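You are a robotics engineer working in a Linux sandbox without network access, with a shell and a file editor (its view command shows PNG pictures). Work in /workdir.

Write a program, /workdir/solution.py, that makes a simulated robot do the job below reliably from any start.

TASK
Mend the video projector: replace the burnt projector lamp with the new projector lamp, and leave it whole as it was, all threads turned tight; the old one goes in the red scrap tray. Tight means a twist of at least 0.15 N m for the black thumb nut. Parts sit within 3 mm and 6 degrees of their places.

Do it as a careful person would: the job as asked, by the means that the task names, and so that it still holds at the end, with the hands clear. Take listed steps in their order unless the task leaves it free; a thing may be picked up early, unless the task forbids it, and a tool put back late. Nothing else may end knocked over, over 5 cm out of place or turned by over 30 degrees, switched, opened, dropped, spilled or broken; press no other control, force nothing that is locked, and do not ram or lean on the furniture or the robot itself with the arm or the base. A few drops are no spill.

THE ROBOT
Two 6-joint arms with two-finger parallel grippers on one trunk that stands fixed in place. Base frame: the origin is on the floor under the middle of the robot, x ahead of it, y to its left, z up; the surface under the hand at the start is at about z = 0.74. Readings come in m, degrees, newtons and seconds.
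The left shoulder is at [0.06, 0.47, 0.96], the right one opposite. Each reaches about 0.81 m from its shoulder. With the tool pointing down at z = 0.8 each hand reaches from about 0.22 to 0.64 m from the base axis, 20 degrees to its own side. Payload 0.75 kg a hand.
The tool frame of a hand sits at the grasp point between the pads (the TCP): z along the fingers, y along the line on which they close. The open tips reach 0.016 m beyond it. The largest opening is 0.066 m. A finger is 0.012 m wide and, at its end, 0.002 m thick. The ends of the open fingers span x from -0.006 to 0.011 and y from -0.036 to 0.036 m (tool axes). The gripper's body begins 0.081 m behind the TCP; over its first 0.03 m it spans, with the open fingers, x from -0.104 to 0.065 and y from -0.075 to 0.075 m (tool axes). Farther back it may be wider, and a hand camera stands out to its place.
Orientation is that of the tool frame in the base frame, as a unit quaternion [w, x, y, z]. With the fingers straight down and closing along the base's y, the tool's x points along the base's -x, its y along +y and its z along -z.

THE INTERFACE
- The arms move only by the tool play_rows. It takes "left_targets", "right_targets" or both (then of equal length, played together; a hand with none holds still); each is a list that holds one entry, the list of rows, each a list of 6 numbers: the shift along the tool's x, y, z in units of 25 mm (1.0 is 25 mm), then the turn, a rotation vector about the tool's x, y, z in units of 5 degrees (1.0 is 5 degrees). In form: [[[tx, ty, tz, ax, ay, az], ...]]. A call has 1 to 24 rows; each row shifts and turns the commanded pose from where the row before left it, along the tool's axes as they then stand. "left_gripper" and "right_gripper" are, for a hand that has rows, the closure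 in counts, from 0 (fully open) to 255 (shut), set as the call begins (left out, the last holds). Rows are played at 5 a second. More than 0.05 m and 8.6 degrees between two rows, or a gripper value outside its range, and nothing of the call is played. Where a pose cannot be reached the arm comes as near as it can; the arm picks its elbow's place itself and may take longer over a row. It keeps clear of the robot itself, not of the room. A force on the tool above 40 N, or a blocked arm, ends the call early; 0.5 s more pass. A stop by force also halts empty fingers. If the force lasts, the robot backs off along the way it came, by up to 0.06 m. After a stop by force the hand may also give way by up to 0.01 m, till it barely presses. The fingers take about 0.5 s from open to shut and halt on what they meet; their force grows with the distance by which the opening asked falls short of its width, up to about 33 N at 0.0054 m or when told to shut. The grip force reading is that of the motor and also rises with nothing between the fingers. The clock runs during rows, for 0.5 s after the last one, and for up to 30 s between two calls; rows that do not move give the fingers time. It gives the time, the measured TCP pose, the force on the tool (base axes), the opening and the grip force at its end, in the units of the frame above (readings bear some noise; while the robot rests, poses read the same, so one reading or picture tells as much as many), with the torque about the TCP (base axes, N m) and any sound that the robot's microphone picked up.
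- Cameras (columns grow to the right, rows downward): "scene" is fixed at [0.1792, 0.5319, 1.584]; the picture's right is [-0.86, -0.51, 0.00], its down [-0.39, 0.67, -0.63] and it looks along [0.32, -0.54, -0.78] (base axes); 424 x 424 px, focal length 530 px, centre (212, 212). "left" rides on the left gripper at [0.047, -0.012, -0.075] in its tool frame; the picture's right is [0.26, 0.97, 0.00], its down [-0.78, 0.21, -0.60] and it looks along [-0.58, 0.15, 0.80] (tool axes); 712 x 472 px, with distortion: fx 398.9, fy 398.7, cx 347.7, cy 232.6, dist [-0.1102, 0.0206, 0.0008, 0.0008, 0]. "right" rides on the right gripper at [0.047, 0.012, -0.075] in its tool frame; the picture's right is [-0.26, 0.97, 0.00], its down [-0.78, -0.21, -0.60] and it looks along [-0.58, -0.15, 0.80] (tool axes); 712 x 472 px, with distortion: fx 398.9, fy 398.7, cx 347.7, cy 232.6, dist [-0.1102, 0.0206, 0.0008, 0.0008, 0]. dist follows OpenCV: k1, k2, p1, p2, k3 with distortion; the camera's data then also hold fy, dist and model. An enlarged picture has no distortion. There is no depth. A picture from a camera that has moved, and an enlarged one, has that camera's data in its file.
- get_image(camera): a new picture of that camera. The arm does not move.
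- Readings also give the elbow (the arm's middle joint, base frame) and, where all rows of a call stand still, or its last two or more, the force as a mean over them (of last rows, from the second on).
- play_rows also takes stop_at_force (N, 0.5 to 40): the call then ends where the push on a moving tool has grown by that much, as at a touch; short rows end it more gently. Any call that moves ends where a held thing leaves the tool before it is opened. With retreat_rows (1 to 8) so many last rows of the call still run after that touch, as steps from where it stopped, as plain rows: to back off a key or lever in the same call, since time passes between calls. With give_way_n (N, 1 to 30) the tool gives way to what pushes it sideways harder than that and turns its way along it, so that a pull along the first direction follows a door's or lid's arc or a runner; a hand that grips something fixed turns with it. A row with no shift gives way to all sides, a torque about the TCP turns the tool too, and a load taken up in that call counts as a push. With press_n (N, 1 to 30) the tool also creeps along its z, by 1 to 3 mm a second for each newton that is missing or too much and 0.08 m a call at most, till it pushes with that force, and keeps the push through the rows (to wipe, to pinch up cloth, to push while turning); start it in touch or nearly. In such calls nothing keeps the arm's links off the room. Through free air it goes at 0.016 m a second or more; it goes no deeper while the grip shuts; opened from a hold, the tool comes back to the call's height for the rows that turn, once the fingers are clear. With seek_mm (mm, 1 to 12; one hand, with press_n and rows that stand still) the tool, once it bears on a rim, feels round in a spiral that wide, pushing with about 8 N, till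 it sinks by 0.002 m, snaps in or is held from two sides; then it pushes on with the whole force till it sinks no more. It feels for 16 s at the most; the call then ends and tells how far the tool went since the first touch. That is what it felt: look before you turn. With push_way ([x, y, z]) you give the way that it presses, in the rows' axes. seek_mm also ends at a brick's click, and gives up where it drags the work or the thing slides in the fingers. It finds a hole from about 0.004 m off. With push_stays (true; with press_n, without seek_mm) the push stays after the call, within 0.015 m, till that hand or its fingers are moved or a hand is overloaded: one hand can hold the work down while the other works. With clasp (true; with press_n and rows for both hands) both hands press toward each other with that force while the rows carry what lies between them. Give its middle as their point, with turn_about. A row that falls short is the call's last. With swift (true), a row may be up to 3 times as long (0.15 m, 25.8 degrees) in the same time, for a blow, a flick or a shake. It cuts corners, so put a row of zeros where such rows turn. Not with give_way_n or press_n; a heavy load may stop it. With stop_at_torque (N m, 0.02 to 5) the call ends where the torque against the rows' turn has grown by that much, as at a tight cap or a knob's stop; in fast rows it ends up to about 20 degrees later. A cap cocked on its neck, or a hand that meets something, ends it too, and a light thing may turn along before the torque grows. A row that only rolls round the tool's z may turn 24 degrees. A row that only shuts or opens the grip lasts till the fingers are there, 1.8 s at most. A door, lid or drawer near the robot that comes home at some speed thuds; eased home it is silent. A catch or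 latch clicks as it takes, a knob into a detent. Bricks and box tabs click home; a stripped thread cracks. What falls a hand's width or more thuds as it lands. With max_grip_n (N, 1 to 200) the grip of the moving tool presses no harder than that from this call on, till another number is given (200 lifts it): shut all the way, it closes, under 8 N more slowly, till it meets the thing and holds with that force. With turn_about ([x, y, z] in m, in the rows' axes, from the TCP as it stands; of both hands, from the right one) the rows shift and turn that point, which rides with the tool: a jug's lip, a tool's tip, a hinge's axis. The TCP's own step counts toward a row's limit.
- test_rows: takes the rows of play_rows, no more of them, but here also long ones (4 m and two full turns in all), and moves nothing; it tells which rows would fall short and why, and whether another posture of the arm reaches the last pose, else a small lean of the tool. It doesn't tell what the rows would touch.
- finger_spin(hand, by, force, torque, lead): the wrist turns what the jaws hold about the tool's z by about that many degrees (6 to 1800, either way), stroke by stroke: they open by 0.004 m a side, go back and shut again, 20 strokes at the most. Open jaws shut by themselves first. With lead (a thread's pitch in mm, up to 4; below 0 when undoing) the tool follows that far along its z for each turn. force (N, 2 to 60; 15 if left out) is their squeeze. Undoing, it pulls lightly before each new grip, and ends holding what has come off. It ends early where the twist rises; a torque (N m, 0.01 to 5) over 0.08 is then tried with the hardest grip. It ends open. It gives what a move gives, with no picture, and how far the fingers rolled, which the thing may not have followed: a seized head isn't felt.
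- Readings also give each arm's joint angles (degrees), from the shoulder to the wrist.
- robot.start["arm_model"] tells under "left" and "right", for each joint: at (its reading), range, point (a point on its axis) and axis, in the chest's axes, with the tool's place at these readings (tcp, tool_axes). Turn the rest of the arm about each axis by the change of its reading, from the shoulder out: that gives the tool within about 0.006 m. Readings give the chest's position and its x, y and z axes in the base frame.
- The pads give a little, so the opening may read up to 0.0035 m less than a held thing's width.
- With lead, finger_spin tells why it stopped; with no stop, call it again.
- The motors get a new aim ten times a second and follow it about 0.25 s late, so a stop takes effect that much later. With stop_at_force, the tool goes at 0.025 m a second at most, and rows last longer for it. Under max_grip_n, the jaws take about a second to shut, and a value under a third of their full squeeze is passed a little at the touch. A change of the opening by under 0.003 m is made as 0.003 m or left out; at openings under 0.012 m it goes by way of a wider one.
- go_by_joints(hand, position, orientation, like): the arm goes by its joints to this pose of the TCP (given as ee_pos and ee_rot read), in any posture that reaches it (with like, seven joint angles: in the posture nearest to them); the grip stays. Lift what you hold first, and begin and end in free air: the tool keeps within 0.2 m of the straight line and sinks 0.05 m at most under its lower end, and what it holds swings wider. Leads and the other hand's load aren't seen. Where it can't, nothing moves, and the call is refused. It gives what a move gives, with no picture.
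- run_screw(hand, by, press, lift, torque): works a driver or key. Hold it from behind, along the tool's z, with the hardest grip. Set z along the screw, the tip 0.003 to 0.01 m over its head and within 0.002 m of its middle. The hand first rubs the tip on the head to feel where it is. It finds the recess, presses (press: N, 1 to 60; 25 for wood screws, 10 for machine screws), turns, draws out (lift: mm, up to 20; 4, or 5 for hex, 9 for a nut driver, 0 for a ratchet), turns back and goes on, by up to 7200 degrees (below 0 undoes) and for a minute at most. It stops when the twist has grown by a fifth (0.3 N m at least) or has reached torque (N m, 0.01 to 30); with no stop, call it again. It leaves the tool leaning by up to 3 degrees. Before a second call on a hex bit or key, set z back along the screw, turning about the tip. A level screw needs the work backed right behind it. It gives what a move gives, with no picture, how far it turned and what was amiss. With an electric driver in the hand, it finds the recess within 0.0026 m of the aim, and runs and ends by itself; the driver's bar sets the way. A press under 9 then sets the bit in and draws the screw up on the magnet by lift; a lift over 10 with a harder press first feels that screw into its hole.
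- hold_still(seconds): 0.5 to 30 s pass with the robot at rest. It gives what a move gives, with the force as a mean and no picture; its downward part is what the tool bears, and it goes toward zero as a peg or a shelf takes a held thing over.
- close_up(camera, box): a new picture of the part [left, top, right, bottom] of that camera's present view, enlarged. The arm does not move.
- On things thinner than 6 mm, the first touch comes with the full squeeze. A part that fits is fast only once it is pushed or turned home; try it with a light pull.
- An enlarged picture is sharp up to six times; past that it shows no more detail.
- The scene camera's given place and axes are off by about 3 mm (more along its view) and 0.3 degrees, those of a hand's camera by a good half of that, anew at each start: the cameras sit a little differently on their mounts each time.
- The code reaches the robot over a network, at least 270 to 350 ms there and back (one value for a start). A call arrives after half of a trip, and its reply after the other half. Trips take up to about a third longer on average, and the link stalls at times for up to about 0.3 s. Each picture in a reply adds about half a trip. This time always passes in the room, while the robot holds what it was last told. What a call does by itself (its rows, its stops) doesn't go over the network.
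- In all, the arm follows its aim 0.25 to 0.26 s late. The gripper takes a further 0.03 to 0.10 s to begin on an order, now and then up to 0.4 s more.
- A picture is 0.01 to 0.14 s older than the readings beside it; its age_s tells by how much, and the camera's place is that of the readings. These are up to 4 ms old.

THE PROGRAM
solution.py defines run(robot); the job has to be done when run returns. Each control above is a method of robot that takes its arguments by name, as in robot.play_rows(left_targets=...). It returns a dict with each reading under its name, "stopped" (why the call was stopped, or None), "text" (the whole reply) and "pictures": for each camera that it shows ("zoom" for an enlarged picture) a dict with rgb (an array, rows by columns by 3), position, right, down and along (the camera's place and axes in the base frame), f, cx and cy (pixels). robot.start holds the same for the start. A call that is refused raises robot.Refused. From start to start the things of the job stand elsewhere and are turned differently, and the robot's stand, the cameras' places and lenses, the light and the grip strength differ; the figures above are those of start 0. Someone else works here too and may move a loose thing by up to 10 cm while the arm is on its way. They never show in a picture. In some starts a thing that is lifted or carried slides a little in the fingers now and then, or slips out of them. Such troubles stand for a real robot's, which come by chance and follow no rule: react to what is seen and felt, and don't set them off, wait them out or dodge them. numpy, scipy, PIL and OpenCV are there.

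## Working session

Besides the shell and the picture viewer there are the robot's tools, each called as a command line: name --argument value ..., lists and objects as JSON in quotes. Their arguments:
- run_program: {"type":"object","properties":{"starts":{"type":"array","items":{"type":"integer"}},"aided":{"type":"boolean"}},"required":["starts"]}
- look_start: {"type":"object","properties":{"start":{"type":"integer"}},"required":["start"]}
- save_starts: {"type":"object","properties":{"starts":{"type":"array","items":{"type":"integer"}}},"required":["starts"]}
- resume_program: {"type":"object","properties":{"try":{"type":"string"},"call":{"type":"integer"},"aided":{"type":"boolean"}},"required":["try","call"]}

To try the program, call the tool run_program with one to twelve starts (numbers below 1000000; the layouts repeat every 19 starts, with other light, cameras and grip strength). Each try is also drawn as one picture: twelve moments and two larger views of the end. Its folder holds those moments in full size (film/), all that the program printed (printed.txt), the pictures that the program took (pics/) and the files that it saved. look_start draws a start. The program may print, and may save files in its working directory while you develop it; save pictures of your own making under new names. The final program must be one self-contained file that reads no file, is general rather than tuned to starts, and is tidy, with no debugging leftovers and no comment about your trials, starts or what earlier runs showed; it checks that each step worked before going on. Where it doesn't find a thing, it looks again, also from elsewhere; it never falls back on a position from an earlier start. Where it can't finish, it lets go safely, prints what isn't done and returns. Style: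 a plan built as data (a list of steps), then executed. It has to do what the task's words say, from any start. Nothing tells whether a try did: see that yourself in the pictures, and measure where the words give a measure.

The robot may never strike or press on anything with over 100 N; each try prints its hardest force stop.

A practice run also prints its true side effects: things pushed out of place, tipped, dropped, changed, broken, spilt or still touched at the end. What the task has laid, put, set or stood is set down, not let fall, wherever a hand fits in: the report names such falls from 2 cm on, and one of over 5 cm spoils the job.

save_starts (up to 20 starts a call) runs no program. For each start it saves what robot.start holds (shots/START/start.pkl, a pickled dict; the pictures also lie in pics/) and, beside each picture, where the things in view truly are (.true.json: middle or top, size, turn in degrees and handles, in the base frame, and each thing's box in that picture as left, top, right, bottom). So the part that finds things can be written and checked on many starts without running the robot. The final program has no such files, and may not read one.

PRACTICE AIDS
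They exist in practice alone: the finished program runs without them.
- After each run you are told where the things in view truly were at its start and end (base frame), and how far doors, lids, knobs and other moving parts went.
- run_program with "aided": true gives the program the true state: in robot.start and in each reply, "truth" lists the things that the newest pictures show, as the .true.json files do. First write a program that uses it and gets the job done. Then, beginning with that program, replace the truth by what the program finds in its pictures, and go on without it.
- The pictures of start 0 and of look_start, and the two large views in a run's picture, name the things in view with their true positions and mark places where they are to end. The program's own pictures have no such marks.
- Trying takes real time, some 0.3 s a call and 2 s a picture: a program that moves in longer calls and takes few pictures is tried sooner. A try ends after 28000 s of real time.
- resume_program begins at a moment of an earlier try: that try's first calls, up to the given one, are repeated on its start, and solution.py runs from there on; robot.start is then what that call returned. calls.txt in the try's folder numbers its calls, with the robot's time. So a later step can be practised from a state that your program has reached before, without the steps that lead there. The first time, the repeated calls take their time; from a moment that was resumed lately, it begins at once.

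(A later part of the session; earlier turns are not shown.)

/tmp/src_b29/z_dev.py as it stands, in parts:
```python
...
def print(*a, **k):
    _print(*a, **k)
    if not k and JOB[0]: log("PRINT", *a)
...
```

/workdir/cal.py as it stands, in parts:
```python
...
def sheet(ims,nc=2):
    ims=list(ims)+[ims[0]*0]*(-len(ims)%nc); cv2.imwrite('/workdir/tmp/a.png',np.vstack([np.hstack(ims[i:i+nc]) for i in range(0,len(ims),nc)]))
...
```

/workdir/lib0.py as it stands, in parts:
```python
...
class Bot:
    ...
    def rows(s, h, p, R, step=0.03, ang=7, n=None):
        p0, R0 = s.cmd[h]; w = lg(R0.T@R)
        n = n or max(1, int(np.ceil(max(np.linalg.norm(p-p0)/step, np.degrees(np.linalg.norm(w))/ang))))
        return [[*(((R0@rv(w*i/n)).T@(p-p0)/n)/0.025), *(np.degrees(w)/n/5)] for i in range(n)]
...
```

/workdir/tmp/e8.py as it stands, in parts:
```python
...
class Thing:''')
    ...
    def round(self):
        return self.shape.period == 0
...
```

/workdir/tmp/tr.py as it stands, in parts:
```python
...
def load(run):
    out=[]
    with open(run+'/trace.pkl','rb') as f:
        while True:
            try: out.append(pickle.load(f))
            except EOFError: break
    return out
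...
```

run_program --starts '[330,331,332,333,334,335,336,337,338,339]'

```text
start 330: the program ran to its end; ended at 1243 s after 726 calls; force stops 0; side effects: none; picture: runs/030_start330/film.png
truly, at the start (base frame, m): new projector lamp middle [0.439, 0.115, 0.786], turned -14.0 degrees; grey lamp cover middle [0.447, -0.135, 0.848], turned -90.0 degrees; black thumb nut middle [0.447, -0.079, 0.858], turned -90.0 degrees; black thumb nut middle [0.447, -0.191, 0.858], turned -90.0 degrees; red scrap tray top [0.497, -0.325, 0.756], turned 90.0 degrees; video projector middle [0.439, -0.08, 0.807], turned -90.0 degrees; blue screen spray middle [0.272, -0.44, 0.795], turned -90.0 degrees; red scrap tray middle [0.497, -0.325, 0.766], turned -90.0 degrees; yellow swab tube middle [0.268, -0.498, 0.78], turned -90.0 degrees; blue job board middle [0.507, -0.09, 0.746], turned -90.0 degrees; green polish jar middle [0.272, 0.262, 0.769], turned -90.0 degrees; purple screen cloth middle [0.413, -0.5, 0.759], its own corners [[0.345, -0.41, 0.759], [0.418, -0.492, 0.741], [0.466, -0.546, 0.741], [0.441, -0.397, 0.74]], 24% lying open; orange dust blower middle [0.582, -0.455, 0.792], turned -90.0 degrees; red screen brush middle [0.268, 0.322, 0.785], turned -90.0 degrees; projector leaflet middle [0.682, -0.09, 0.885], turned -90.0 degrees
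truly, at the end (base frame, m): new projector lamp middle [0.444, -0.137, 0.812], turned -92.0 degrees; orange retaining bar middle [0.444, -0.137, 0.839], turned -91.0 degrees; grey lamp cover middle [0.445, -0.136, 0.848], turned -91.0 degrees; black thumb nut middle [0.445, -0.081, 0.858], turned -55.0 degrees; black thumb nut middle [0.443, -0.192, 0.858], turned -20.0 degrees; burnt projector lamp middle [0.503, -0.325, 0.79], turned -90.0 degrees; blue screen spray middle [0.272, -0.44, 0.795], turned -90.0 degrees; yellow swab tube middle [0.268, -0.498, 0.78], turned -90.0 degrees; purple screen cloth middle [0.413, -0.5, 0.759], its own corners [[0.345, -0.41, 0.759], [0.418, -0.492, 0.741], [0.466, -0.546, 0.741], [0.441, -0.397, 0.74]], 24% lying open; red scrap tray middle [0.497, -0.325, 0.766], turned -90.0 degrees; orange dust blower middle [0.582, -0.455, 0.792], turned -90.0 degrees; video projector middle [0.437, -0.081, 0.807], turned -91.0 degrees
Trouble: the right arm was stopped in row 6 (right hand): the held thing left the tool; the commanded pose is now the measured one.
The right nut is tight, with a twist of 0.30 N m.
The left nut is tight, with a twist of 0.35 N m.
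The lamp is replaced and the projector is whole again.

start 331: the program ran to its end; ended at 1300 s after 762 calls; force stops 0; side effects: none; picture: runs/030_start331/film.png
truly, at the start (base frame, m): new projector lamp middle [0.492, 0.266, 0.786], turned -53.0 degrees; grey lamp cover middle [0.447, -0.035, 0.848], turned -90.0 degrees; black thumb nut middle [0.447, -0.091, 0.858], turned -90.0 degrees; red scrap tray top [0.497, -0.225, 0.756], turned 90.0 degrees; video projector middle [0.439, 0.02, 0.807], turned -90.0 degrees; blue screen spray middle [0.272, -0.34, 0.795], turned -90.0 degrees; red scrap tray middle [0.497, -0.225, 0.766], turned -90.0 degrees; yellow swab tube middle [0.268, -0.398, 0.78], turned -90.0 degrees; green polish jar middle [0.272, 0.362, 0.769], turned -90.0 degrees; blue job board middle [0.507, 0.01, 0.746], turned -90.0 degrees; purple screen cloth middle [0.413, -0.4, 0.759], its own corners [[0.345, -0.31, 0.759], [0.418, -0.392, 0.741], [0.466, -0.446, 0.741], [0.441, -0.297, 0.74]], 24% lying open; red screen brush middle [0.268, 0.422, 0.785], turned -90.0 degrees; orange dust blower middle [0.582, -0.355, 0.792], turned -90.0 degrees; projector leaflet middle [0.682, 0.01, 0.885], turned -90.0 degrees
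truly, at the end (base frame, m): grey lamp cover middle [0.444, -0.037, 0.848], turned -90.0 degrees; black thumb nut middle [0.445, 0.02, 0.858], turned -104.0 degrees; burnt projector lamp middle [0.496, -0.225, 0.79], turned -90.0 degrees; red screen brush middle [0.268, 0.422, 0.785], turned -90.0 degrees; yellow swab tube middle [0.268, -0.398, 0.78], turned -90.0 degrees; blue screen spray middle [0.272, -0.34, 0.795], turned -90.0 degrees; green polish jar middle [0.272, 0.362, 0.769], turned -90.0 degrees; purple screen cloth middle [0.413, -0.4, 0.759], its own corners [[0.345, -0.31, 0.759], [0.418, -0.392, 0.741], [0.466, -0.446, 0.741], [0.441, -0.297, 0.74]], 24% lying open; screen care caddy middle [0.452, 0.435, 0.755], turned -90.0 degrees; orange dust blower middle [0.582, -0.355, 0.792], turned -90.0 degrees; grey replacement remote middle [0.337, 0.655, 0.749], turned 2.0 degrees; red scrap tray middle [0.497, -0.225, 0.766], turned -90.0 degrees; caddy leaflet middle [0.697, 0.54, 0.873], turned -90.0 degrees; red tape gun middle [0.411, 0.76, 0.769], turned 0.0 degrees
The right nut is tight, with a twist of 0.28 N m.
The left nut is tight, with a twist of 0.29 N m.
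The lamp is replaced and the projector is whole again.

start 332: the program ran to its end; ended at 1259 s after 733 calls; force stops 0; side effects: none; picture: runs/030_start332/film.png
truly, at the start (base frame, m): new projector lamp middle [0.435, 0.315, 0.786], turned -26.0 degrees; grey lamp cover middle [0.447, 0.015, 0.848], turned -90.0 degrees; black thumb nut middle [0.447, 0.071, 0.858], turned -90.0 degrees; black thumb nut middle [0.447, -0.041, 0.858], turned -90.0 degrees; red scrap tray top [0.497, -0.175, 0.756], turned 90.0 degrees; video projector middle [0.439, 0.07, 0.807], turned -90.0 degrees; red scrap tray middle [0.497, -0.175, 0.766], turned -90.0 degrees; blue screen spray middle [0.272, -0.29, 0.795], turned -90.0 degrees; blue job board middle [0.507, 0.06, 0.746], turned -90.0 degrees; yellow swab tube middle [0.268, -0.348, 0.78], turned -90.0 degrees; purple screen cloth middle [0.413, -0.35, 0.759], its own corners [[0.345, -0.26, 0.759], [0.418, -0.342, 0.741], [0.466, -0.396, 0.741], [0.441, -0.247, 0.74]], 24% lying open; projector leaflet middle [0.682, 0.06, 0.885], turned -90.0 degrees; orange dust blower middle [0.582, -0.305, 0.792], turned -90.0 degrees; screen care caddy middle [0.452, 0.485, 0.755], turned -90.0 degrees
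truly, at the end (base frame, m): grey lamp cover middle [0.447, 0.015, 0.848], turned -91.0 degrees; black thumb nut middle [0.447, 0.071, 0.858], turned -45.0 degrees; black thumb nut middle [0.447, -0.041, 0.858], turned -94.0 degrees; burnt projector lamp middle [0.49, -0.171, 0.79], turned -89.0 degrees; red screen brush middle [0.268, 0.472, 0.785], turned -90.0 degrees; yellow swab tube middle [0.268, -0.348, 0.78], turned -90.0 degrees; green polish jar middle [0.272, 0.412, 0.769], turned -90.0 degrees; blue screen spray middle [0.272, -0.29, 0.795], turned -90.0 degrees; purple screen cloth middle [0.413, -0.35, 0.759], its own corners [[0.345, -0.26, 0.759], [0.418, -0.342, 0.741], [0.466, -0.396, 0.741], [0.441, -0.247, 0.74]], 24% lying open; screen care caddy middle [0.452, 0.485, 0.755], turned -90.0 degrees; orange dust blower middle [0.582, -0.305, 0.792], turned -90.0 degrees; grey replacement remote middle [0.337, 0.705, 0.749], turned 2.0 degrees; red scrap tray middle [0.497, -0.175, 0.766], turned -90.0 degrees; video projector middle [0.439, 0.07, 0.807], turned -90.0 degrees
The right nut is tight, with a twist of 0.38 N m.
The left nut is tight, with a twist of 0.27 N m.
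The lamp is replaced and the projector is whole again.

start 333: the program ran to its end; ended at 1293 s after 735 calls; force stops 0; side effects: none; picture: runs/030_start333/film.png
truly, at the start (base frame, m): new projector lamp middle [0.442, 0.266, 0.786], turned 80.0 degrees; grey lamp cover middle [0.447, -0.035, 0.848], turned -90.0 degrees; black thumb nut middle [0.447, 0.021, 0.858], turned -90.0 degrees; black thumb nut middle [0.447, -0.091, 0.858], turned -90.0 degrees; red scrap tray top [0.497, -0.225, 0.756], turned 90.0 degrees; video projector middle [0.439, 0.02, 0.807], turned -90.0 degrees; red scrap tray middle [0.497, -0.225, 0.766], turned -90.0 degrees; blue screen spray middle [0.272, -0.34, 0.795], turned -90.0 degrees; blue job board middle [0.507, 0.01, 0.746], turned -90.0 degrees; yellow swab tube middle [0.268, -0.398, 0.78], turned -90.0 degrees; purple screen cloth middle [0.413, -0.4, 0.759], its own corners [[0.345, -0.31, 0.759], [0.418, -0.392, 0.741], [0.466, -0.446, 0.741], [0.441, -0.297, 0.74]], 24% lying open; green polish jar middle [0.272, 0.362, 0.769], turned -90.0 degrees; projector leaflet middle [0.682, 0.01, 0.885], turned -90.0 degrees; orange dust blower middle [0.582, -0.355, 0.792], turned -90.0 degrees; red screen brush middle [0.268, 0.422, 0.785], turned -90.0 degrees
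truly, at the end (base frame, m): grey lamp cover middle [0.444, -0.038, 0.848], turned -91.0 degrees; black thumb nut middle [0.445, 0.019, 0.858], turned -128.0 degrees; black thumb nut middle [0.442, -0.093, 0.858], turned -50.0 degrees; burnt projector lamp middle [0.5, -0.224, 0.79], turned -90.0 degrees; red screen brush middle [0.268, 0.422, 0.785], turned -90.0 degrees; yellow swab tube middle [0.268, -0.398, 0.78], turned -90.0 degrees; blue screen spray middle [0.272, -0.34, 0.795], turned -90.0 degrees; green polish jar middle [0.272, 0.362, 0.769], turned -90.0 degrees; purple screen cloth middle [0.413, -0.4, 0.759], its own corners [[0.345, -0.31, 0.759], [0.418, -0.392, 0.741], [0.466, -0.446, 0.741], [0.441, -0.297, 0.74]], 24% lying open; screen care caddy middle [0.452, 0.435, 0.755], turned -90.0 degrees; orange dust blower middle [0.582, -0.355, 0.792], turned -90.0 degrees; red scrap tray middle [0.497, -0.225, 0.766], turned -90.0 degrees; caddy leaflet middle [0.697, 0.54, 0.873], turned -90.0 degrees
The right nut is tight, with a twist of 0.23 N m.
The left nut is tight, with a twist of 0.32 N m.
The lamp is replaced and the projector is whole again.

start 334: the program ran to its end; ended at 1374 s after 764 calls; force stops 0; side effects: none; picture: runs/030_start334/film.png
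truly, at the start (base frame, m): new projector lamp middle [0.56, 0.323, 0.786], turned 7.0 degrees; grey lamp cover middle [0.447, 0.015, 0.848], turned -90.0 degrees; black thumb nut middle [0.447, 0.071, 0.858], turned -90.0 degrees; black thumb nut middle [0.447, -0.041, 0.858], turned -90.0 degrees; red scrap tray top [0.497, -0.175, 0.756], turned 90.0 degrees; blue screen spray middle [0.272, -0.29, 0.795], turned -90.0 degrees; video projector middle [0.439, 0.07, 0.807], turned -90.0 degrees; red scrap tray middle [0.497, -0.175, 0.766], turned -90.0 degrees; yellow swab tube middle [0.268, -0.348, 0.78], turned -90.0 degrees; purple screen cloth middle [0.413, -0.35, 0.759], its own corners [[0.345, -0.259, 0.759], [0.418, -0.341, 0.741], [0.466, -0.395, 0.741], [0.441, -0.247, 0.74]], 24% lying open; blue job board middle [0.507, 0.06, 0.746], turned -90.0 degrees; orange dust blower middle [0.582, -0.305, 0.792], turned -90.0 degrees; green polish jar middle [0.272, 0.412, 0.769], turned -90.0 degrees; red screen brush middle [0.268, 0.472, 0.785], turned -90.0 degrees; projector leaflet middle [0.682, 0.06, 0.885], turned -90.0 degrees
truly, at the end (base frame, m): grey lamp cover middle [0.446, 0.015, 0.848], turned -91.0 degrees; black thumb nut middle [0.446, 0.07, 0.858], turned -60.0 degrees; burnt projector lamp middle [0.501, -0.176, 0.79], turned -90.0 degrees; red screen brush middle [0.268, 0.472, 0.785], turned -90.0 degrees; green polish jar middle [0.272, 0.412, 0.769], turned -90.0 degrees; purple screen cloth middle [0.413, -0.35, 0.759], its own corners [[0.345, -0.259, 0.759], [0.418, -0.341, 0.741], [0.466, -0.395, 0.741], [0.441, -0.247, 0.74]], 24% lying open; screen care caddy middle [0.452, 0.485, 0.755], turned -90.0 degrees;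 orange dust blower middle [0.582, -0.305, 0.792], turned -90.0 degrees; grey replacement remote middle [0.337, 0.705, 0.749], turned 2.0 degrees; red scrap tray middle [0.497, -0.175, 0.766], turned -90.0 degrees; video projector middle [0.438, 0.069, 0.807], turned -90.0 degrees; caddy leaflet middle [0.696, 0.59, 0.873], turned -90.0 degrees
The right nut is tight, with a twist of 0.33 N m.
The left nut is tight, with a twist of 0.36 N m.
The lamp is replaced and the projector is whole again.

start 335: the program ran to its end; ended at 1308 s after 764 calls; force stops 0; side effects: none; picture: runs/030_start335/film.png
truly, at the start (base frame, m): new projector lamp middle [0.429, 0.324, 0.786], turned -175.0 degrees; grey lamp cover middle [0.447, 0.015, 0.848], turned -90.0 degrees; black thumb nut middle [0.447, 0.071, 0.858], turned -90.0 degrees; black thumb nut middle [0.447, -0.041, 0.858], turned -90.0 degrees; red scrap tray top [0.497, -0.175, 0.756], turned 90.0 degrees; video projector middle [0.439, 0.07, 0.807], turned -90.0 degrees; red scrap tray middle [0.497, -0.175, 0.766], turned -90.0 degrees; blue screen spray middle [0.272, -0.29, 0.795], turned -90.0 degrees; blue job board middle [0.507, 0.06, 0.746], turned -90.0 degrees; yellow swab tube middle [0.268, -0.348, 0.78], turned -90.0 degrees; green polish jar middle [0.272, 0.412, 0.769], turned -90.0 degrees; projector leaflet middle [0.682, 0.06, 0.885], turned -90.0 degrees; purple screen cloth middle [0.413, -0.35, 0.759], its own corners [[0.345, -0.26, 0.759], [0.418, -0.342, 0.741], [0.466, -0.396, 0.741], [0.441, -0.247, 0.74]], 24% lying open; red screen brush middle [0.268, 0.472, 0.785], turned -90.0 degrees; orange dust blower middle [0.582, -0.305, 0.792], turned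 -90.0 degrees; screen care caddy middle [0.452, 0.485, 0.755], turned -90.0 degrees
truly, at the end (base frame, m): grey lamp cover middle [0.446, 0.014, 0.848], turned -91.0 degrees; black thumb nut middle [0.446, 0.071, 0.858], turned -55.0 degrees; black thumb nut middle [0.445, -0.041, 0.858], turned -105.0 degrees; burnt projector lamp middle [0.504, -0.178, 0.79], turned -90.0 degrees; red screen brush middle [0.268, 0.472, 0.785], turned -90.0 degrees; yellow swab tube middle [0.268, -0.348, 0.78], turned -90.0 degrees; green polish jar middle [0.272, 0.412, 0.769], turned -90.0 degrees; blue screen spray middle [0.272, -0.29, 0.795], turned -90.0 degrees; purple screen cloth middle [0.413, -0.35, 0.759], its own corners [[0.345, -0.26, 0.759], [0.418, -0.342, 0.741], [0.466, -0.396, 0.741], [0.441, -0.247, 0.74]], 24% lying open; screen care caddy middle [0.452, 0.485, 0.755], turned -90.0 degrees; orange dust blower middle [0.582, -0.305, 0.792], turned -90.0 degrees; grey replacement remote middle [0.337, 0.705, 0.749], turned 2.0 degrees; red scrap tray middle [0.497, -0.175, 0.766], turned -90.0 degrees; video projector middle [0.438, 0.07, 0.807], turned -90.0 degrees; caddy leaflet middle [0.697, 0.59, 0.873], turned -90.0 degrees
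The right nut is tight, with a twist of 0.37 N m.
The left nut is tight, with a twist of 0.37 N m.
The lamp is replaced and the projector is whole again.

start 336: the program ran to its end; ended at 1232 s after 704 calls; force stops 0; side effects: none; picture: runs/030_start336/film.png
truly, at the start (base frame, m): new projector lamp middle [0.465, 0.137, 0.786], turned -155.0 degrees; grey lamp cover middle [0.447, -0.135, 0.848], turned -90.0 degrees; black thumb nut middle [0.447, -0.079, 0.858], turned -90.0 degrees; black thumb nut middle [0.447, -0.191, 0.858], turned -90.0 degrees; red scrap tray top [0.497, -0.325, 0.756], turned 90.0 degrees; blue screen spray middle [0.272, -0.44, 0.795], turned -90.0 degrees; red scrap tray middle [0.497, -0.325, 0.766], turned -90.0 degrees; yellow swab tube middle [0.268, -0.498, 0.78], turned -90.0 degrees; purple screen cloth middle [0.413, -0.5, 0.759], its own corners [[0.345, -0.41, 0.759], [0.418, -0.492, 0.741], [0.466, -0.546, 0.741], [0.441, -0.397, 0.74]], 24% lying open; video projector middle [0.439, -0.08, 0.807], turned -90.0 degrees; green polish jar middle [0.272, 0.262, 0.769], turned -90.0 degrees; orange dust blower middle [0.582, -0.455, 0.792], turned -90.0 degrees; red screen brush middle [0.268, 0.322, 0.785], turned -90.0 degrees; blue job board middle [0.507, -0.09, 0.746], turned -90.0 degrees; projector leaflet middle [0.682, -0.09, 0.885], turned -90.0 degrees; screen care caddy middle [0.452, 0.335, 0.755], turned -90.0 degrees
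truly, at the end (base frame, m): new projector lamp middle [0.446, -0.136, 0.812], turned -91.0 degrees; grey lamp cover middle [0.446, -0.136, 0.848], turned -91.0 degrees; black thumb nut middle [0.446, -0.08, 0.858], turned -62.0 degrees; black thumb nut middle [0.446, -0.192, 0.858], turned -41.0 degrees; burnt projector lamp middle [0.496, -0.329, 0.79], turned -91.0 degrees; blue screen spray middle [0.272, -0.44, 0.795], turned -90.0 degrees; yellow swab tube middle [0.268, -0.498, 0.78], turned -90.0 degrees; red screen brush middle [0.268, 0.322, 0.785], turned -90.0 degrees; purple screen cloth middle [0.413, -0.5, 0.759], its own corners [[0.345, -0.41, 0.759], [0.418, -0.492, 0.741], [0.466, -0.546, 0.741], [0.441, -0.397, 0.74]], 24% lying open; green polish jar middle [0.272, 0.262, 0.769], turned -90.0 degrees; grey replacement remote middle [0.337, 0.555, 0.749], turned 2.0 degrees; screen care caddy middle [0.452, 0.335, 0.755], turned -90.0 degrees; red scrap tray middle [0.497, -0.325, 0.766], turned -90.0 degrees; orange dust blower middle [0.582, -0.455, 0.792], turned -90.0 degrees; red tape gun middle [0.411, 0.66, 0.769], turned 0.0 degrees; caddy leaflet middle [0.697, 0.44, 0.873], turned -90.0 degrees
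The right nut is tight, with a twist of 0.39 N m.
The left nut is tight, with a twist of 0.26 N m.
The lamp is replaced and the projector is whole again.

start 337: the program ran to its end; ended at 1324 s after 733 calls; force stops 0; side effects: none; picture: runs/030_start337/film.png
truly, at the start (base frame, m): new projector lamp middle [0.416, 0.234, 0.786], turned 123.0 degrees; grey lamp cover middle [0.447, -0.035, 0.848], turned -90.0 degrees; black thumb nut middle [0.447, 0.021, 0.858], turned -90.0 degrees; black thumb nut middle [0.447, -0.091, 0.858], turned -90.0 degrees; red scrap tray top [0.497, -0.225, 0.756], turned 90.0 degrees; video projector middle [0.439, 0.02, 0.807], turned -90.0 degrees; blue job board middle [0.507, 0.01, 0.746], turned -90.0 degrees; green polish jar middle [0.272, 0.362, 0.769], turned -90.0 degrees; blue screen spray middle [0.272, -0.34, 0.795], turned -90.0 degrees; red screen brush middle [0.268, 0.422, 0.785], turned -90.0 degrees; projector leaflet middle [0.682, 0.01, 0.885], turned -90.0 degrees; red scrap tray middle [0.497, -0.225, 0.766], turned -90.0 degrees; yellow swab tube middle [0.268, -0.398, 0.78], turned -90.0 degrees; screen care caddy middle [0.452, 0.435, 0.755], turned -90.0 degrees
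truly, at the end (base frame, m): grey lamp cover middle [0.447, -0.036, 0.848], turned -90.0 degrees; black thumb nut middle [0.446, 0.021, 0.858], turned -114.0 degrees; burnt projector lamp middle [0.499, -0.227, 0.79], turned -91.0 degrees; red scrap tray top [0.497, -0.225, 0.756], turned 90.0 degrees; red screen brush middle [0.268, 0.422, 0.785], turned -90.0 degrees; blue screen spray middle [0.272, -0.34, 0.795], turned -90.0 degrees; green polish jar middle [0.272, 0.362, 0.769], turned -90.0 degrees; purple screen cloth middle [0.413, -0.4, 0.759], its own corners [[0.345, -0.309, 0.759], [0.418, -0.391, 0.741], [0.466, -0.445, 0.741], [0.441, -0.297, 0.74]], 24% lying open; screen care caddy middle [0.452, 0.435, 0.755], turned -90.0 degrees; orange dust blower middle [0.582, -0.355, 0.792], turned -90.0 degrees; grey replacement remote middle [0.337, 0.655, 0.749], turned 2.0 degrees; red scrap tray middle [0.497, -0.225, 0.766], turned -90.0 degrees; caddy leaflet middle [0.696, 0.54, 0.873], turned -90.0 degrees; red tape gun middle [0.41, 0.76, 0.769], turned 0.0 degrees
The right nut is tight, with a twist of 0.30 N m.
The left nut is tight, with a twist of 0.35 N m.
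The lamp is replaced and the projector is whole again.

start 338: the program ran to its end; ended at 1313 s after 755 calls; force stops 0; side effects: none; picture: runs/030_start338/film.png
truly, at the start (base frame, m): new projector lamp middle [0.526, 0.234, 0.786], turned 4.0 degrees; grey lamp cover middle [0.447, -0.035, 0.848], turned -90.0 degrees; black thumb nut middle [0.447, 0.021, 0.858], turned -90.0 degrees; black thumb nut middle [0.447, -0.091, 0.858], turned -90.0 degrees; red scrap tray top [0.497, -0.225, 0.756], turned 90.0 degrees; video projector middle [0.439, 0.02, 0.807], turned -90.0 degrees; blue screen spray middle [0.272, -0.34, 0.795], turned -90.0 degrees; red scrap tray middle [0.497, -0.225, 0.766], turned -90.0 degrees; blue job board middle [0.507, 0.01, 0.746], turned -90.0 degrees; yellow swab tube middle [0.268, -0.398, 0.78], turned -90.0 degrees; purple screen cloth middle [0.413, -0.4, 0.759], its own corners [[0.345, -0.309, 0.759], [0.418, -0.391, 0.741], [0.466, -0.445, 0.741], [0.441, -0.297, 0.74]], 24% lying open; screen care caddy middle [0.452, 0.435, 0.755], turned -90.0 degrees; projector leaflet middle [0.682, 0.01, 0.885], turned -90.0 degrees; orange dust blower middle [0.582, -0.355, 0.792], turned -90.0 degrees
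truly, at the end (base frame, m): grey lamp cover middle [0.446, -0.036, 0.848], turned -91.0 degrees; black thumb nut middle [0.446, 0.021, 0.858], turned -97.0 degrees; black thumb nut middle [0.446, -0.091, 0.858], turned -52.0 degrees; burnt projector lamp middle [0.494, -0.227, 0.79], turned -91.0 degrees; red scrap tray top [0.497, -0.225, 0.756], turned 90.0 degrees; yellow swab tube middle [0.268, -0.398, 0.78], turned -90.0 degrees; red screen brush middle [0.268, 0.422, 0.785], turned -90.0 degrees; blue screen spray middle [0.272, -0.34, 0.795], turned -90.0 degrees; green polish jar middle [0.272, 0.362, 0.769], turned -90.0 degrees; purple screen cloth middle [0.413, -0.4, 0.759], its own corners [[0.345, -0.309, 0.759], [0.418, -0.391, 0.741], [0.466, -0.445, 0.741], [0.441, -0.297, 0.74]], 24% lying open; screen care caddy middle [0.452, 0.435, 0.755], turned -90.0 degrees; orange dust blower middle [0.582, -0.355, 0.792], turned -90.0 degrees; red scrap tray middle [0.497, -0.225, 0.766], turned -90.0 degrees; caddy leaflet middle [0.696, 0.54, 0.873], turned -90.0 degrees
Trouble: the left arm was stopped in row 5 (left hand): the held thing left the tool; the commanded pose is now the measured one.
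The right nut is tight, with a twist of 0.37 N m.
The left nut is tight, with a twist of 0.30 N m.
The lamp is replaced and the projector is whole again.

start 339: the program ran to its end; ended at 1203 s after 703 calls; force stops 0; side effects: none; picture: runs/030_start339/film.png
truly, at the start (base frame, m): new projector lamp middle [0.402, 0.135, 0.786], turned -75.0 degrees; grey lamp cover middle [0.447, -0.135, 0.848], turned -90.0 degrees; black thumb nut middle [0.447, -0.079, 0.858], turned -90.0 degrees; black thumb nut middle [0.447, -0.191, 0.858], turned -90.0 degrees; red scrap tray top [0.497, -0.325, 0.756], turned 90.0 degrees; video projector middle [0.439, -0.08, 0.807], turned -90.0 degrees; blue screen spray middle [0.272, -0.44, 0.795], turned -90.0 degrees; red scrap tray middle [0.497, -0.325, 0.766], turned -90.0 degrees; green polish jar middle [0.272, 0.262, 0.769], turned -90.0 degrees; blue job board middle [0.507, -0.09, 0.746], turned -90.0 degrees; yellow swab tube middle [0.268, -0.498, 0.78], turned -90.0 degrees; red screen brush middle [0.268, 0.322, 0.785], turned -90.0 degrees; purple screen cloth middle [0.413, -0.5, 0.759], its own corners [[0.345, -0.41, 0.759], [0.418, -0.492, 0.741], [0.466, -0.546, 0.741], [0.441, -0.397, 0.74]], 24% lying open; projector leaflet middle [0.682, -0.09, 0.885], turned -90.0 degrees; orange dust blower middle [0.582, -0.455, 0.792], turned -90.0 degrees
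truly, at the end (base frame, m): new projector lamp middle [0.445, -0.135, 0.812], turned -90.0 degrees; orange retaining bar middle [0.445, -0.136, 0.839], turned -91.0 degrees; grey lamp cover middle [0.445, -0.136, 0.848], turned -91.0 degrees; black thumb nut middle [0.446, -0.08, 0.858], turned -49.0 degrees; black thumb nut middle [0.445, -0.192, 0.858], turned -60.0 degrees; burnt projector lamp middle [0.49, -0.326, 0.79], turned -90.0 degrees; blue screen spray middle [0.272, -0.44, 0.795], turned -90.0 degrees; yellow swab tube middle [0.268, -0.498, 0.78], turned -90.0 degrees; purple screen cloth middle [0.413, -0.5, 0.759], its own corners [[0.345, -0.41, 0.759], [0.418, -0.492, 0.741], [0.466, -0.546, 0.741], [0.441, -0.397, 0.74]], 24% lying open; red scrap tray middle [0.497, -0.325, 0.766], turned -90.0 degrees; orange dust blower middle [0.582, -0.455, 0.792], turned -90.0 degrees; video projector middle [0.438, -0.081, 0.807], turned -90.0 degrees
The right nut is tight, with a twist of 0.34 N m.
The left nut is tight, with a twist of 0.27 N m.
The lamp is replaced and the projector is whole again.
```

View /workdir/runs/030_start330/film.png

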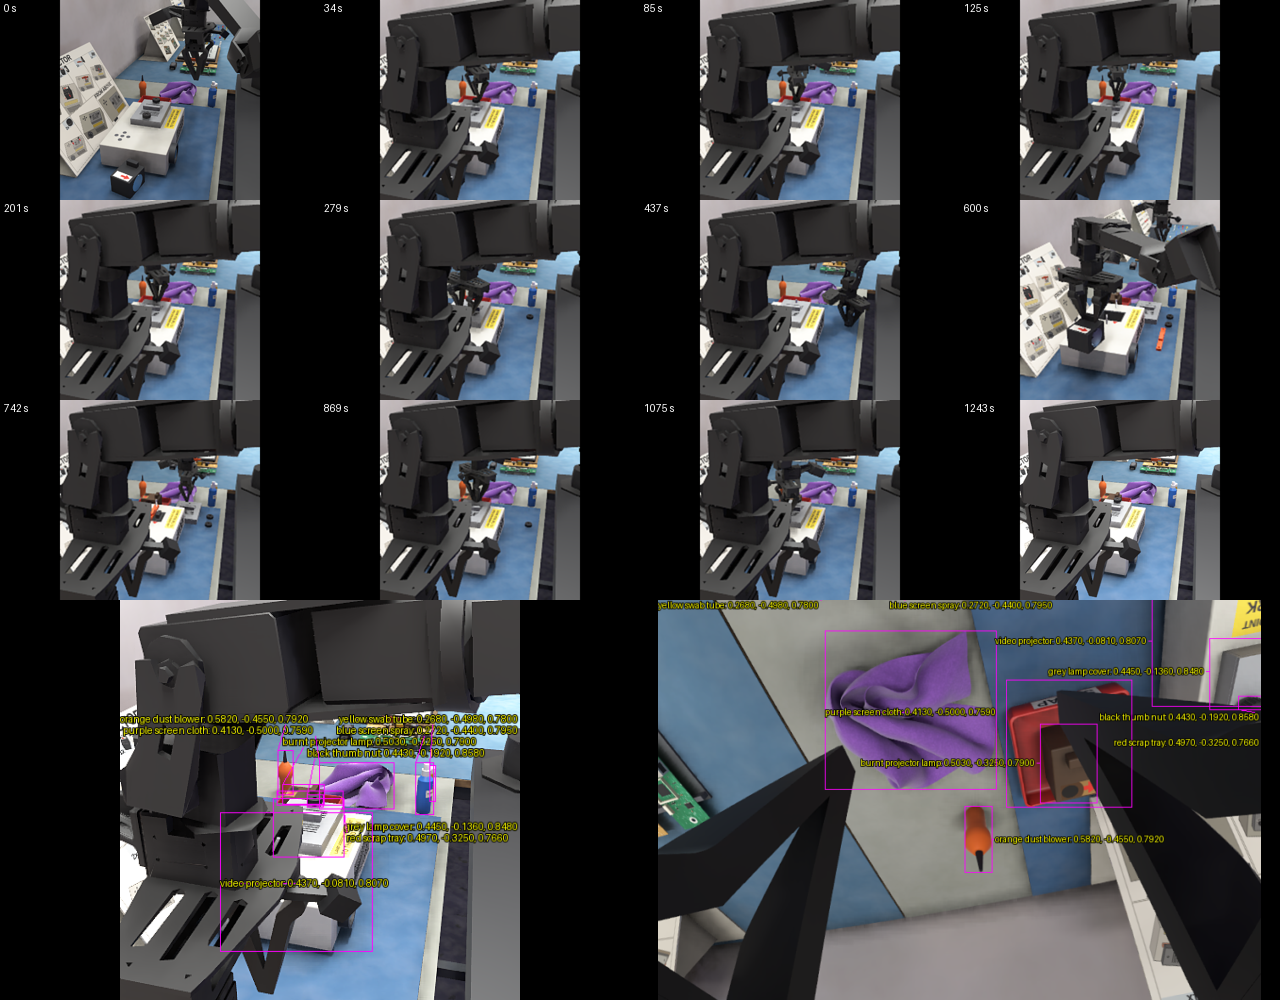

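```bash
cd /workdir; ls runs/030_start330 runs/030_start330/film; ls runs/030_start330/pics | wc -l; ls runs/030_start330/pics | tail -8; head -c 1500 runs/030_start330/calls.txt; grep -n -i "left the tool" runs/030_start33*/calls.txt | cut -c1-250
```

```text
runs/030_start330:
calls.txt
film
film.png
pics
printed.txt
solution.py

runs/030_start330/film:
00_0s.png
01_34s.png
02_85s.png
03_125s.png
04_201s.png
05_279s.png
06_437s.png
07_600s.png
08_742s.png
09_869s.png
10_1075s.png
11_1243s.png
214
696_right.json
696_right.png
706_right.json
706_right.png
733_right.json
733_right.png
760_right.json
760_right.png
1 2.2 s play_rows
2 6.0 s play_rows
3 6.4 s get_image
4 12.8 s play_rows
5 13.2 s get_image
6 16.2 s play_rows
7 16.5 s get_image
8 21.0 s play_rows
9 24.1 s play_rows
10 24.4 s get_image
11 27.8 s play_rows
12 28.1 s get_image
13 31.3 s play_rows
14 31.6 s get_image
15 33.8 s play_rows
16 36.4 s play_rows
17 36.7 s get_image
18 39.0 s play_rows
19 40.4 s play_rows
20 41.8 s play_rows
21 43.5 s play_rows
22 47.4 s play_rows
23 48.8 s play_rows
24 50.4 s play_rows
25 54.2 s play_rows
26 54.6 s get_image
27 56.9 s play_rows
28 58.5 s play_rows
29 60.0 s play_rows
30 61.2 s play_rows
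31 62.9 s play_rows
32 66.7 s play_rows
33 68.2 s play_rows
34 69.8 s play_rows
35 73.7 s play_rows
36 74.0 s get_image
37 76.2 s play_rows
38 77.7 s play_rows
39 79.1 s play_rows
40 80.8 s play_rows
41 84.7 s play_rows
42 86.1 s play_rows
43 87.8 s play_rows
44 91.6 s play_rows
45 92.0 s get_image
46 94.2 s play_rows
47 95.9 s play_rows
48 97.3 s play_rows
49 98.5 s play_rows
50 100.2 s play_rows
51 104.0 s play_rows
52 105.5 s play_rows
53 107.2 s play_rows
54 111.0 s play_rows
55 111.3 s get_image
56 113.6 s play_rows
57 115.3 s play_rows
58 116.7 s play_rows
59 118.3 s play_rows
60 122.2 s play_rows
61 123.6 s play_rows
62 125.2 s play_rows
63 129.1 s play_rows
64 129.4 s get_image
65 131.7 s play_rows
66 133.1 s play_rows
67 134.4 s play_rows
68 136.0 s play_rows
69 139.8 s play_rows
70 141.3 s play_rows
71 142.9 s play_rows
72 146.8 s play_rows
73 147.1 s get_image
74 149.6 s play_rows
75 151.
```

```bash
cd /workdir && cat > tmp/sheet.py <<'EOF'
import sys,glob,json,cv2,numpy as np,os
run=sys.argv[1]; rows=[]
for d in sorted(glob.glob(f'runs/{run}_start*')):
    fs=sorted(glob.glob(d+'/pics/*_right.png')+glob.glob(d+'/pics/*_left.png'),key=lambda f:int(os.path.basename(f).split('_')[0]))
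    best=None
    n=len(fs)
    for i,f in enumerate(fs):
        if not 0.5*n<i<0.8*n: continue
        im=cv2.imread(f); h=cv2.cvtColor(im,cv2.COLOR_BGR2HSV)
        orange=((h[...,0]>5)&(h[...,0]<20)&(h[...,1]>140)&(h[...,2]>90))
        yellow=((h[...,0]>22)&(h[...,0]<35)&(h[...,1]>120)&(h[...,2]>90)).sum()
        white=((h[...,1]<50)&(h[...,2]>130)).sum()
        if orange[100:400,200:520].sum()>2500 and white>40000: best=(i,f)
    cand=[fs[best[0]] if best else fs[int(.6*n)], fs[-1]]
    # last picture in which the bar shows over the projector, and the last of all
    tiles=[]
    for f in cand:
        im=cv2.resize(cv2.imread(f),(320,212),interpolation=cv2.INTER_AREA); cv2.putText(im,d[-3:]+' '+os.path.basename(f)[:-4],(4,14),0,0.45,(0,255,0),1); tiles.append(im)
    rows.append(np.hstack(tiles))
if len(rows)%2: rows.append(rows[0]*0)
cv2.imwrite('tmp/sheet.png',np.vstack([np.hstack(rows[i:i+2]) for i in range(0,len(rows),2)]))
EOF
python3 tmp/sheet.py 030
```

```text
(no output)
```

View /workdir/tmp/sheet.png

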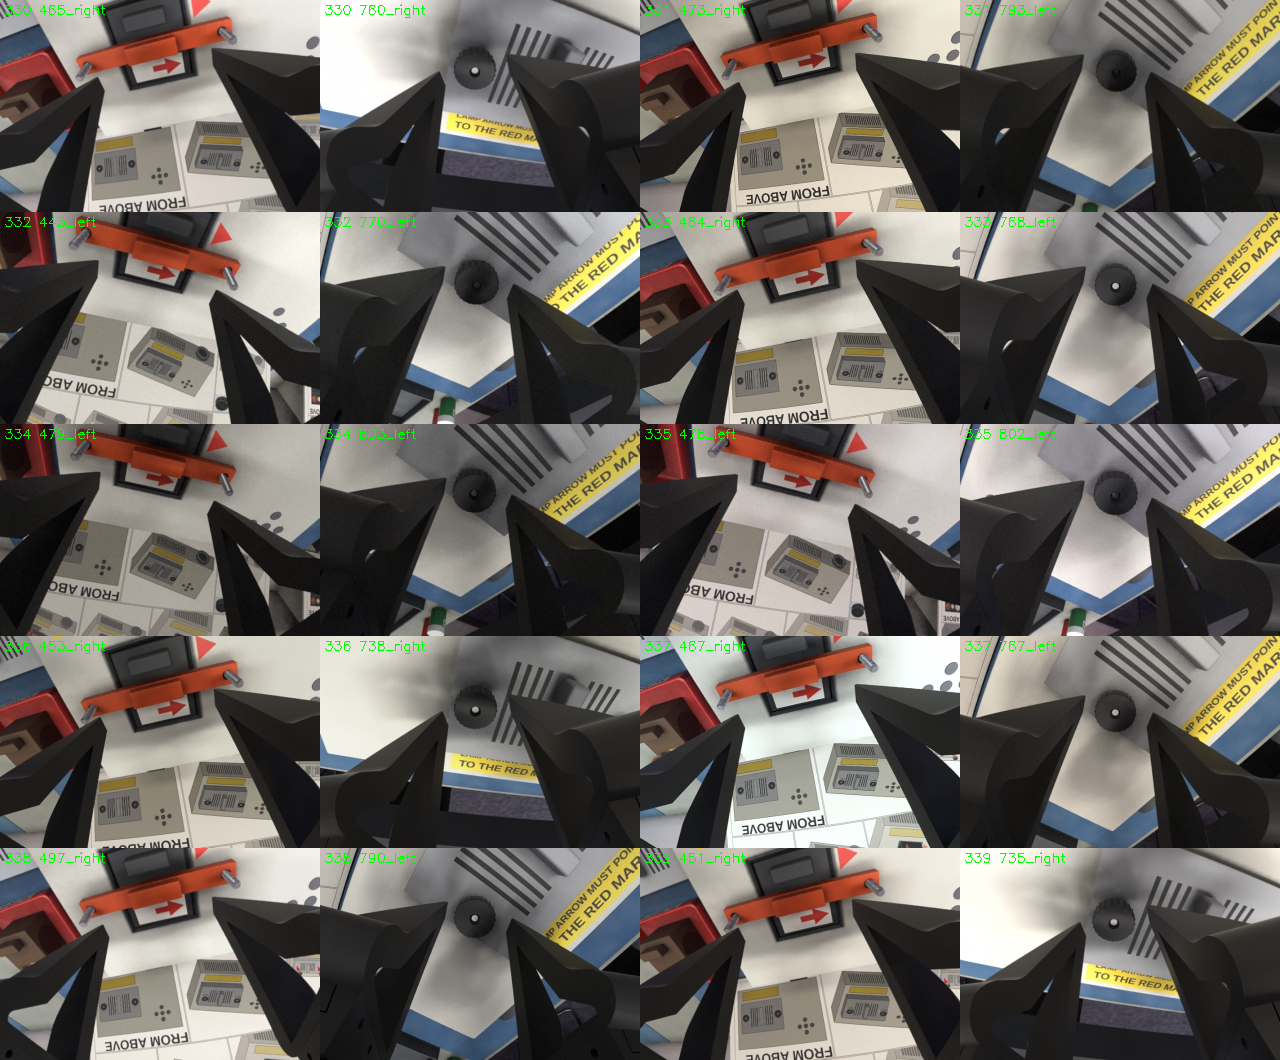

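```bash
cd /workdir && cat > tmp/all.py <<'EOF'
import sys,glob,cv2,numpy as np,os
d=sys.argv[1]; a,b=int(sys.argv[2]),int(sys.argv[3]); cols=int(sys.argv[5]) if len(sys.argv)>5 else 8
fs=sorted(glob.glob(d+'/pics/*_right.png')+glob.glob(d+'/pics/*_left.png'),key=lambda f:int(os.path.basename(f).split('_')[0]))
fs=[f for f in fs if a<=int(os.path.basename(f).split('_')[0])<=b]
w=1440//cols; t=[]
for f in fs:
    im=cv2.resize(cv2.imread(f),(w,w*472//712),interpolation=cv2.INTER_AREA); im=(255*(im/255.)**.7).astype(np.uint8); cv2.putText(im,os.path.basename(f)[:5],(3,12),0,0.4,(0,255,0),1); t.append(im)
while len(t)%cols: t.append(t[0]*0)
cv2.imwrite(sys.argv[4],np.vstack([np.hstack(t[i:i+cols]) for i in range(0,len(t),cols)]))
EOF
python3 tmp/all.py runs/030_start330 130 540 tmp/a330.png 9; python3 tmp/all.py runs/030_start338 130 570 tmp/a338.png 9
```

```text
(no output)
```

View /workdir/tmp/a330.png

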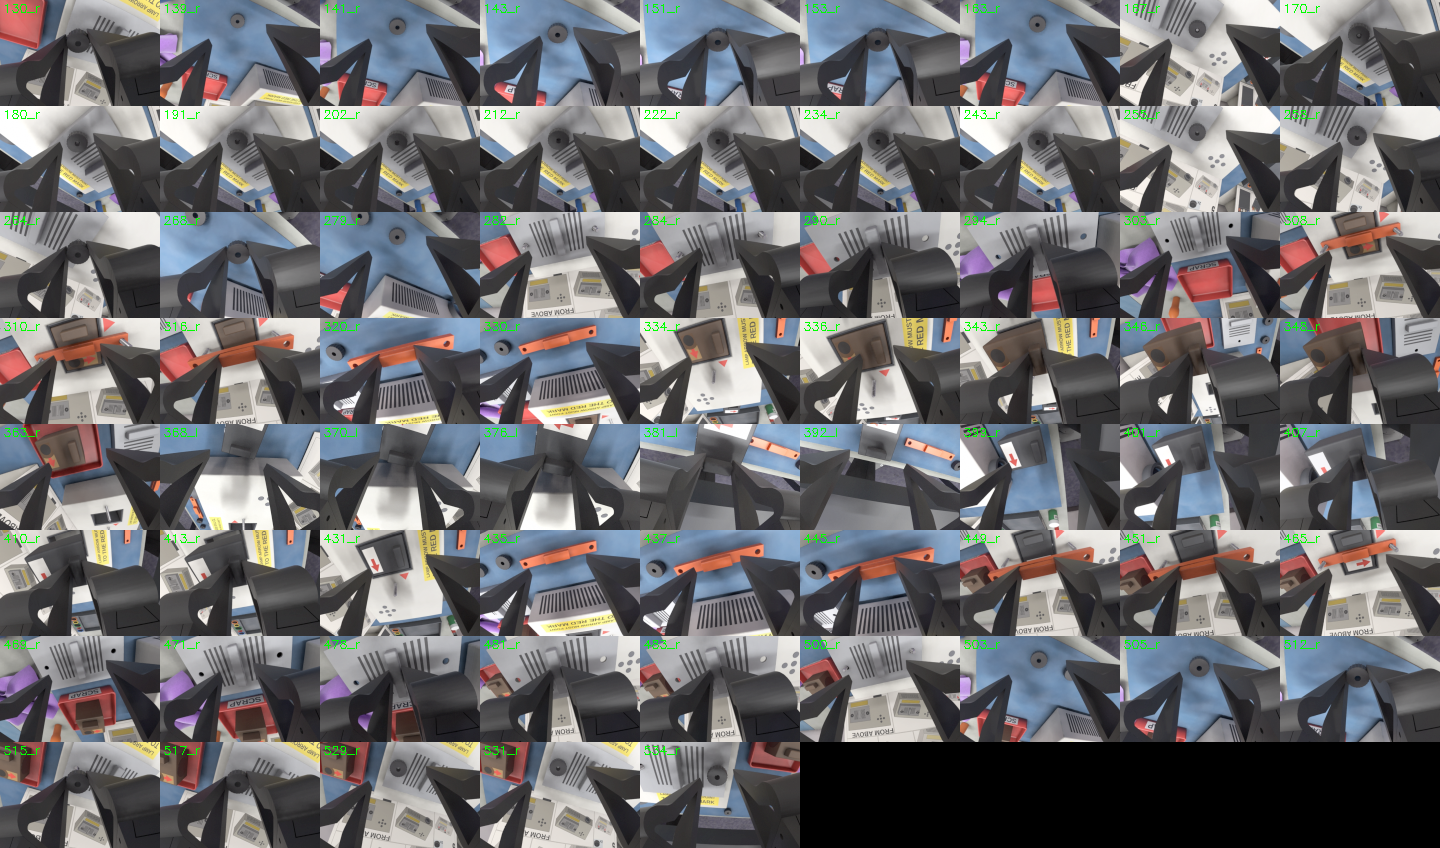

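View /workdir/tmp/a338.png

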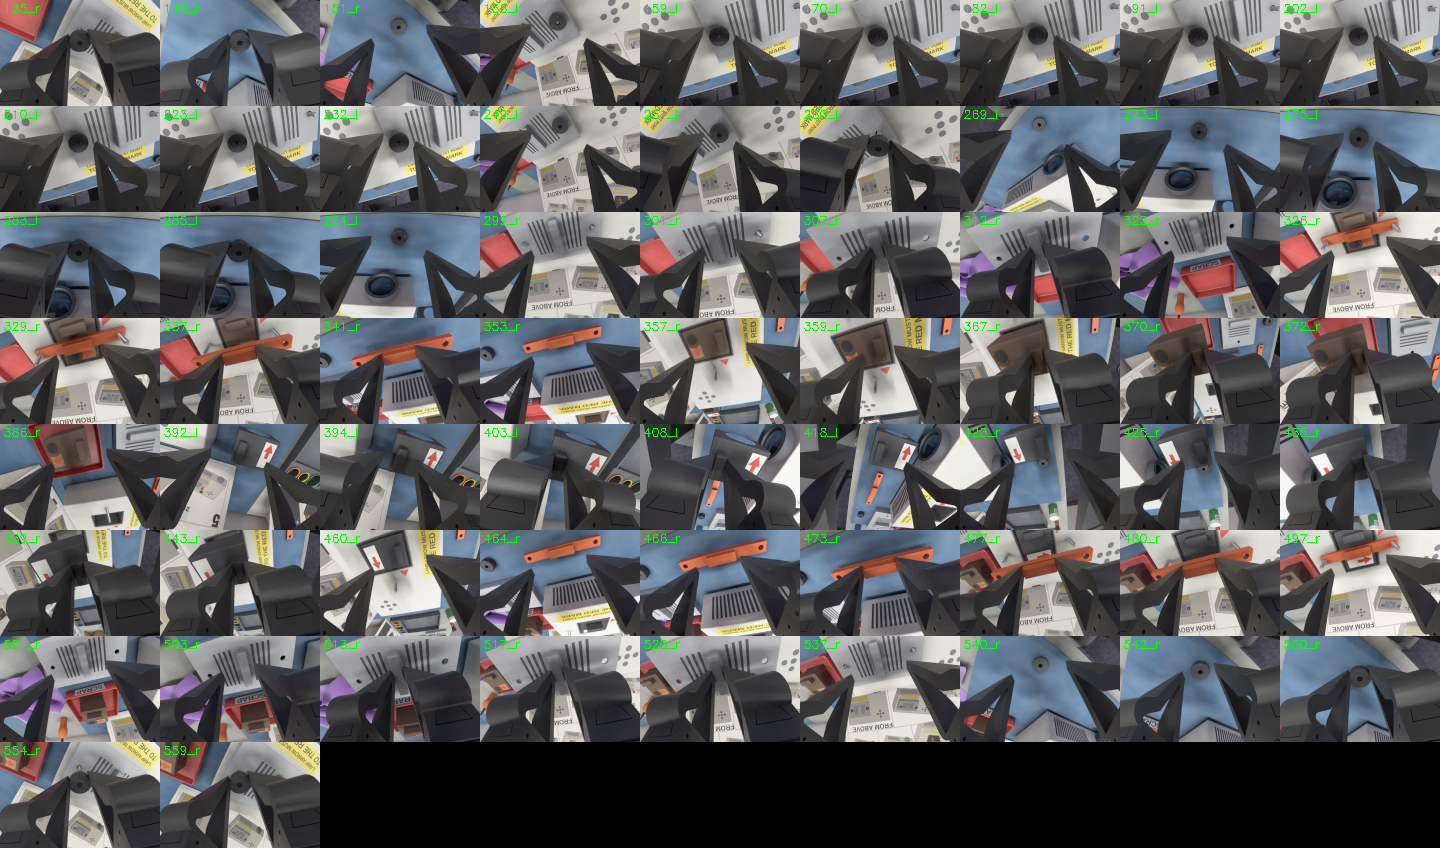

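```bash
cd /workdir && sed -n 124,142p runs/030_start330/calls.txt; echo; sed -n 254,274p runs/030_start338/calls.txt; python3 - <<'EOF'
import json,glob,cv2,numpy as np,os
for d,ns in (('330',(130,138,141)),('338',(260,269,273))):
    for n in ns:
        f=glob.glob(f'runs/030_start{d}/pics/{n}_*.json')[0]; j=json.load(open(f)); print(d,n,np.round(j['position'],3))
t=[]
for d in ('331','334','337'):
    fs=sorted(glob.glob(f'runs/030_start{d}/pics/*_right.png'),key=lambda f:int(os.path.basename(f).split('_')[0]))
    r=[]
    for f in (fs[-8],fs[-1]):
        im=cv2.imread(f); im=(255*(im/255.)**.6).astype(np.uint8)[20:320,150:550].copy(); cv2.putText(im,d+' '+os.path.basename(f),(3,14),0,0.5,(0,255,0),1); r.append(im)
    t.append(np.vstack(r))
cv2.imwrite('tmp/rn.png',np.hstack(t))
EOF
```

```text
124 233.6 s get_image
125 235.4 s play_rows
126 237.4 s play_rows
127 238.9 s play_rows
128 240.3 s play_rows
129 241.7 s play_rows
130 243.3 s play_rows
131 245.4 s play_rows
132 246.8 s play_rows
133 247.2 s get_image
134 250.3 s play_rows
135 253.7 s play_rows
136 254.1 s get_image
137 256.3 s play_rows
138 258.7 s play_rows
139 259.0 s get_image
140 261.3 s play_rows
141 262.8 s play_rows
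142 264.0 s play_rows

254 476.3 s play_rows
255 480.0 s play_rows
256 484.5 s play_rows
257 484.8 s get_image
258 487.0 s play_rows
259 487.4 s get_image
260 489.6 s play_rows
261 491.0 s play_rows
262 492.5 s play_rows
263 494.7 s play_rows
264 496.5 s play_rows
265 496.9 s get_image
266 499.0 s play_rows
267 501.5 s play_rows
268 503.6 s play_rows
269 503.9 s get_image
270 505.6 s play_rows
271 507.2 s play_rows
272 509.3 s play_rows
273 510.8 s play_rows
274 512.2 s play_rows
330 130 [ 0.404 -0.208  0.97 ]Traceback (most recent call last):
  File "<stdin>", line 4, in <module>
IndexError: list index out of range
```

View /workdir/tmp/rn.png

```text
The path /workdir/tmp/rn.png does not exist. Please provide a valid path.
```

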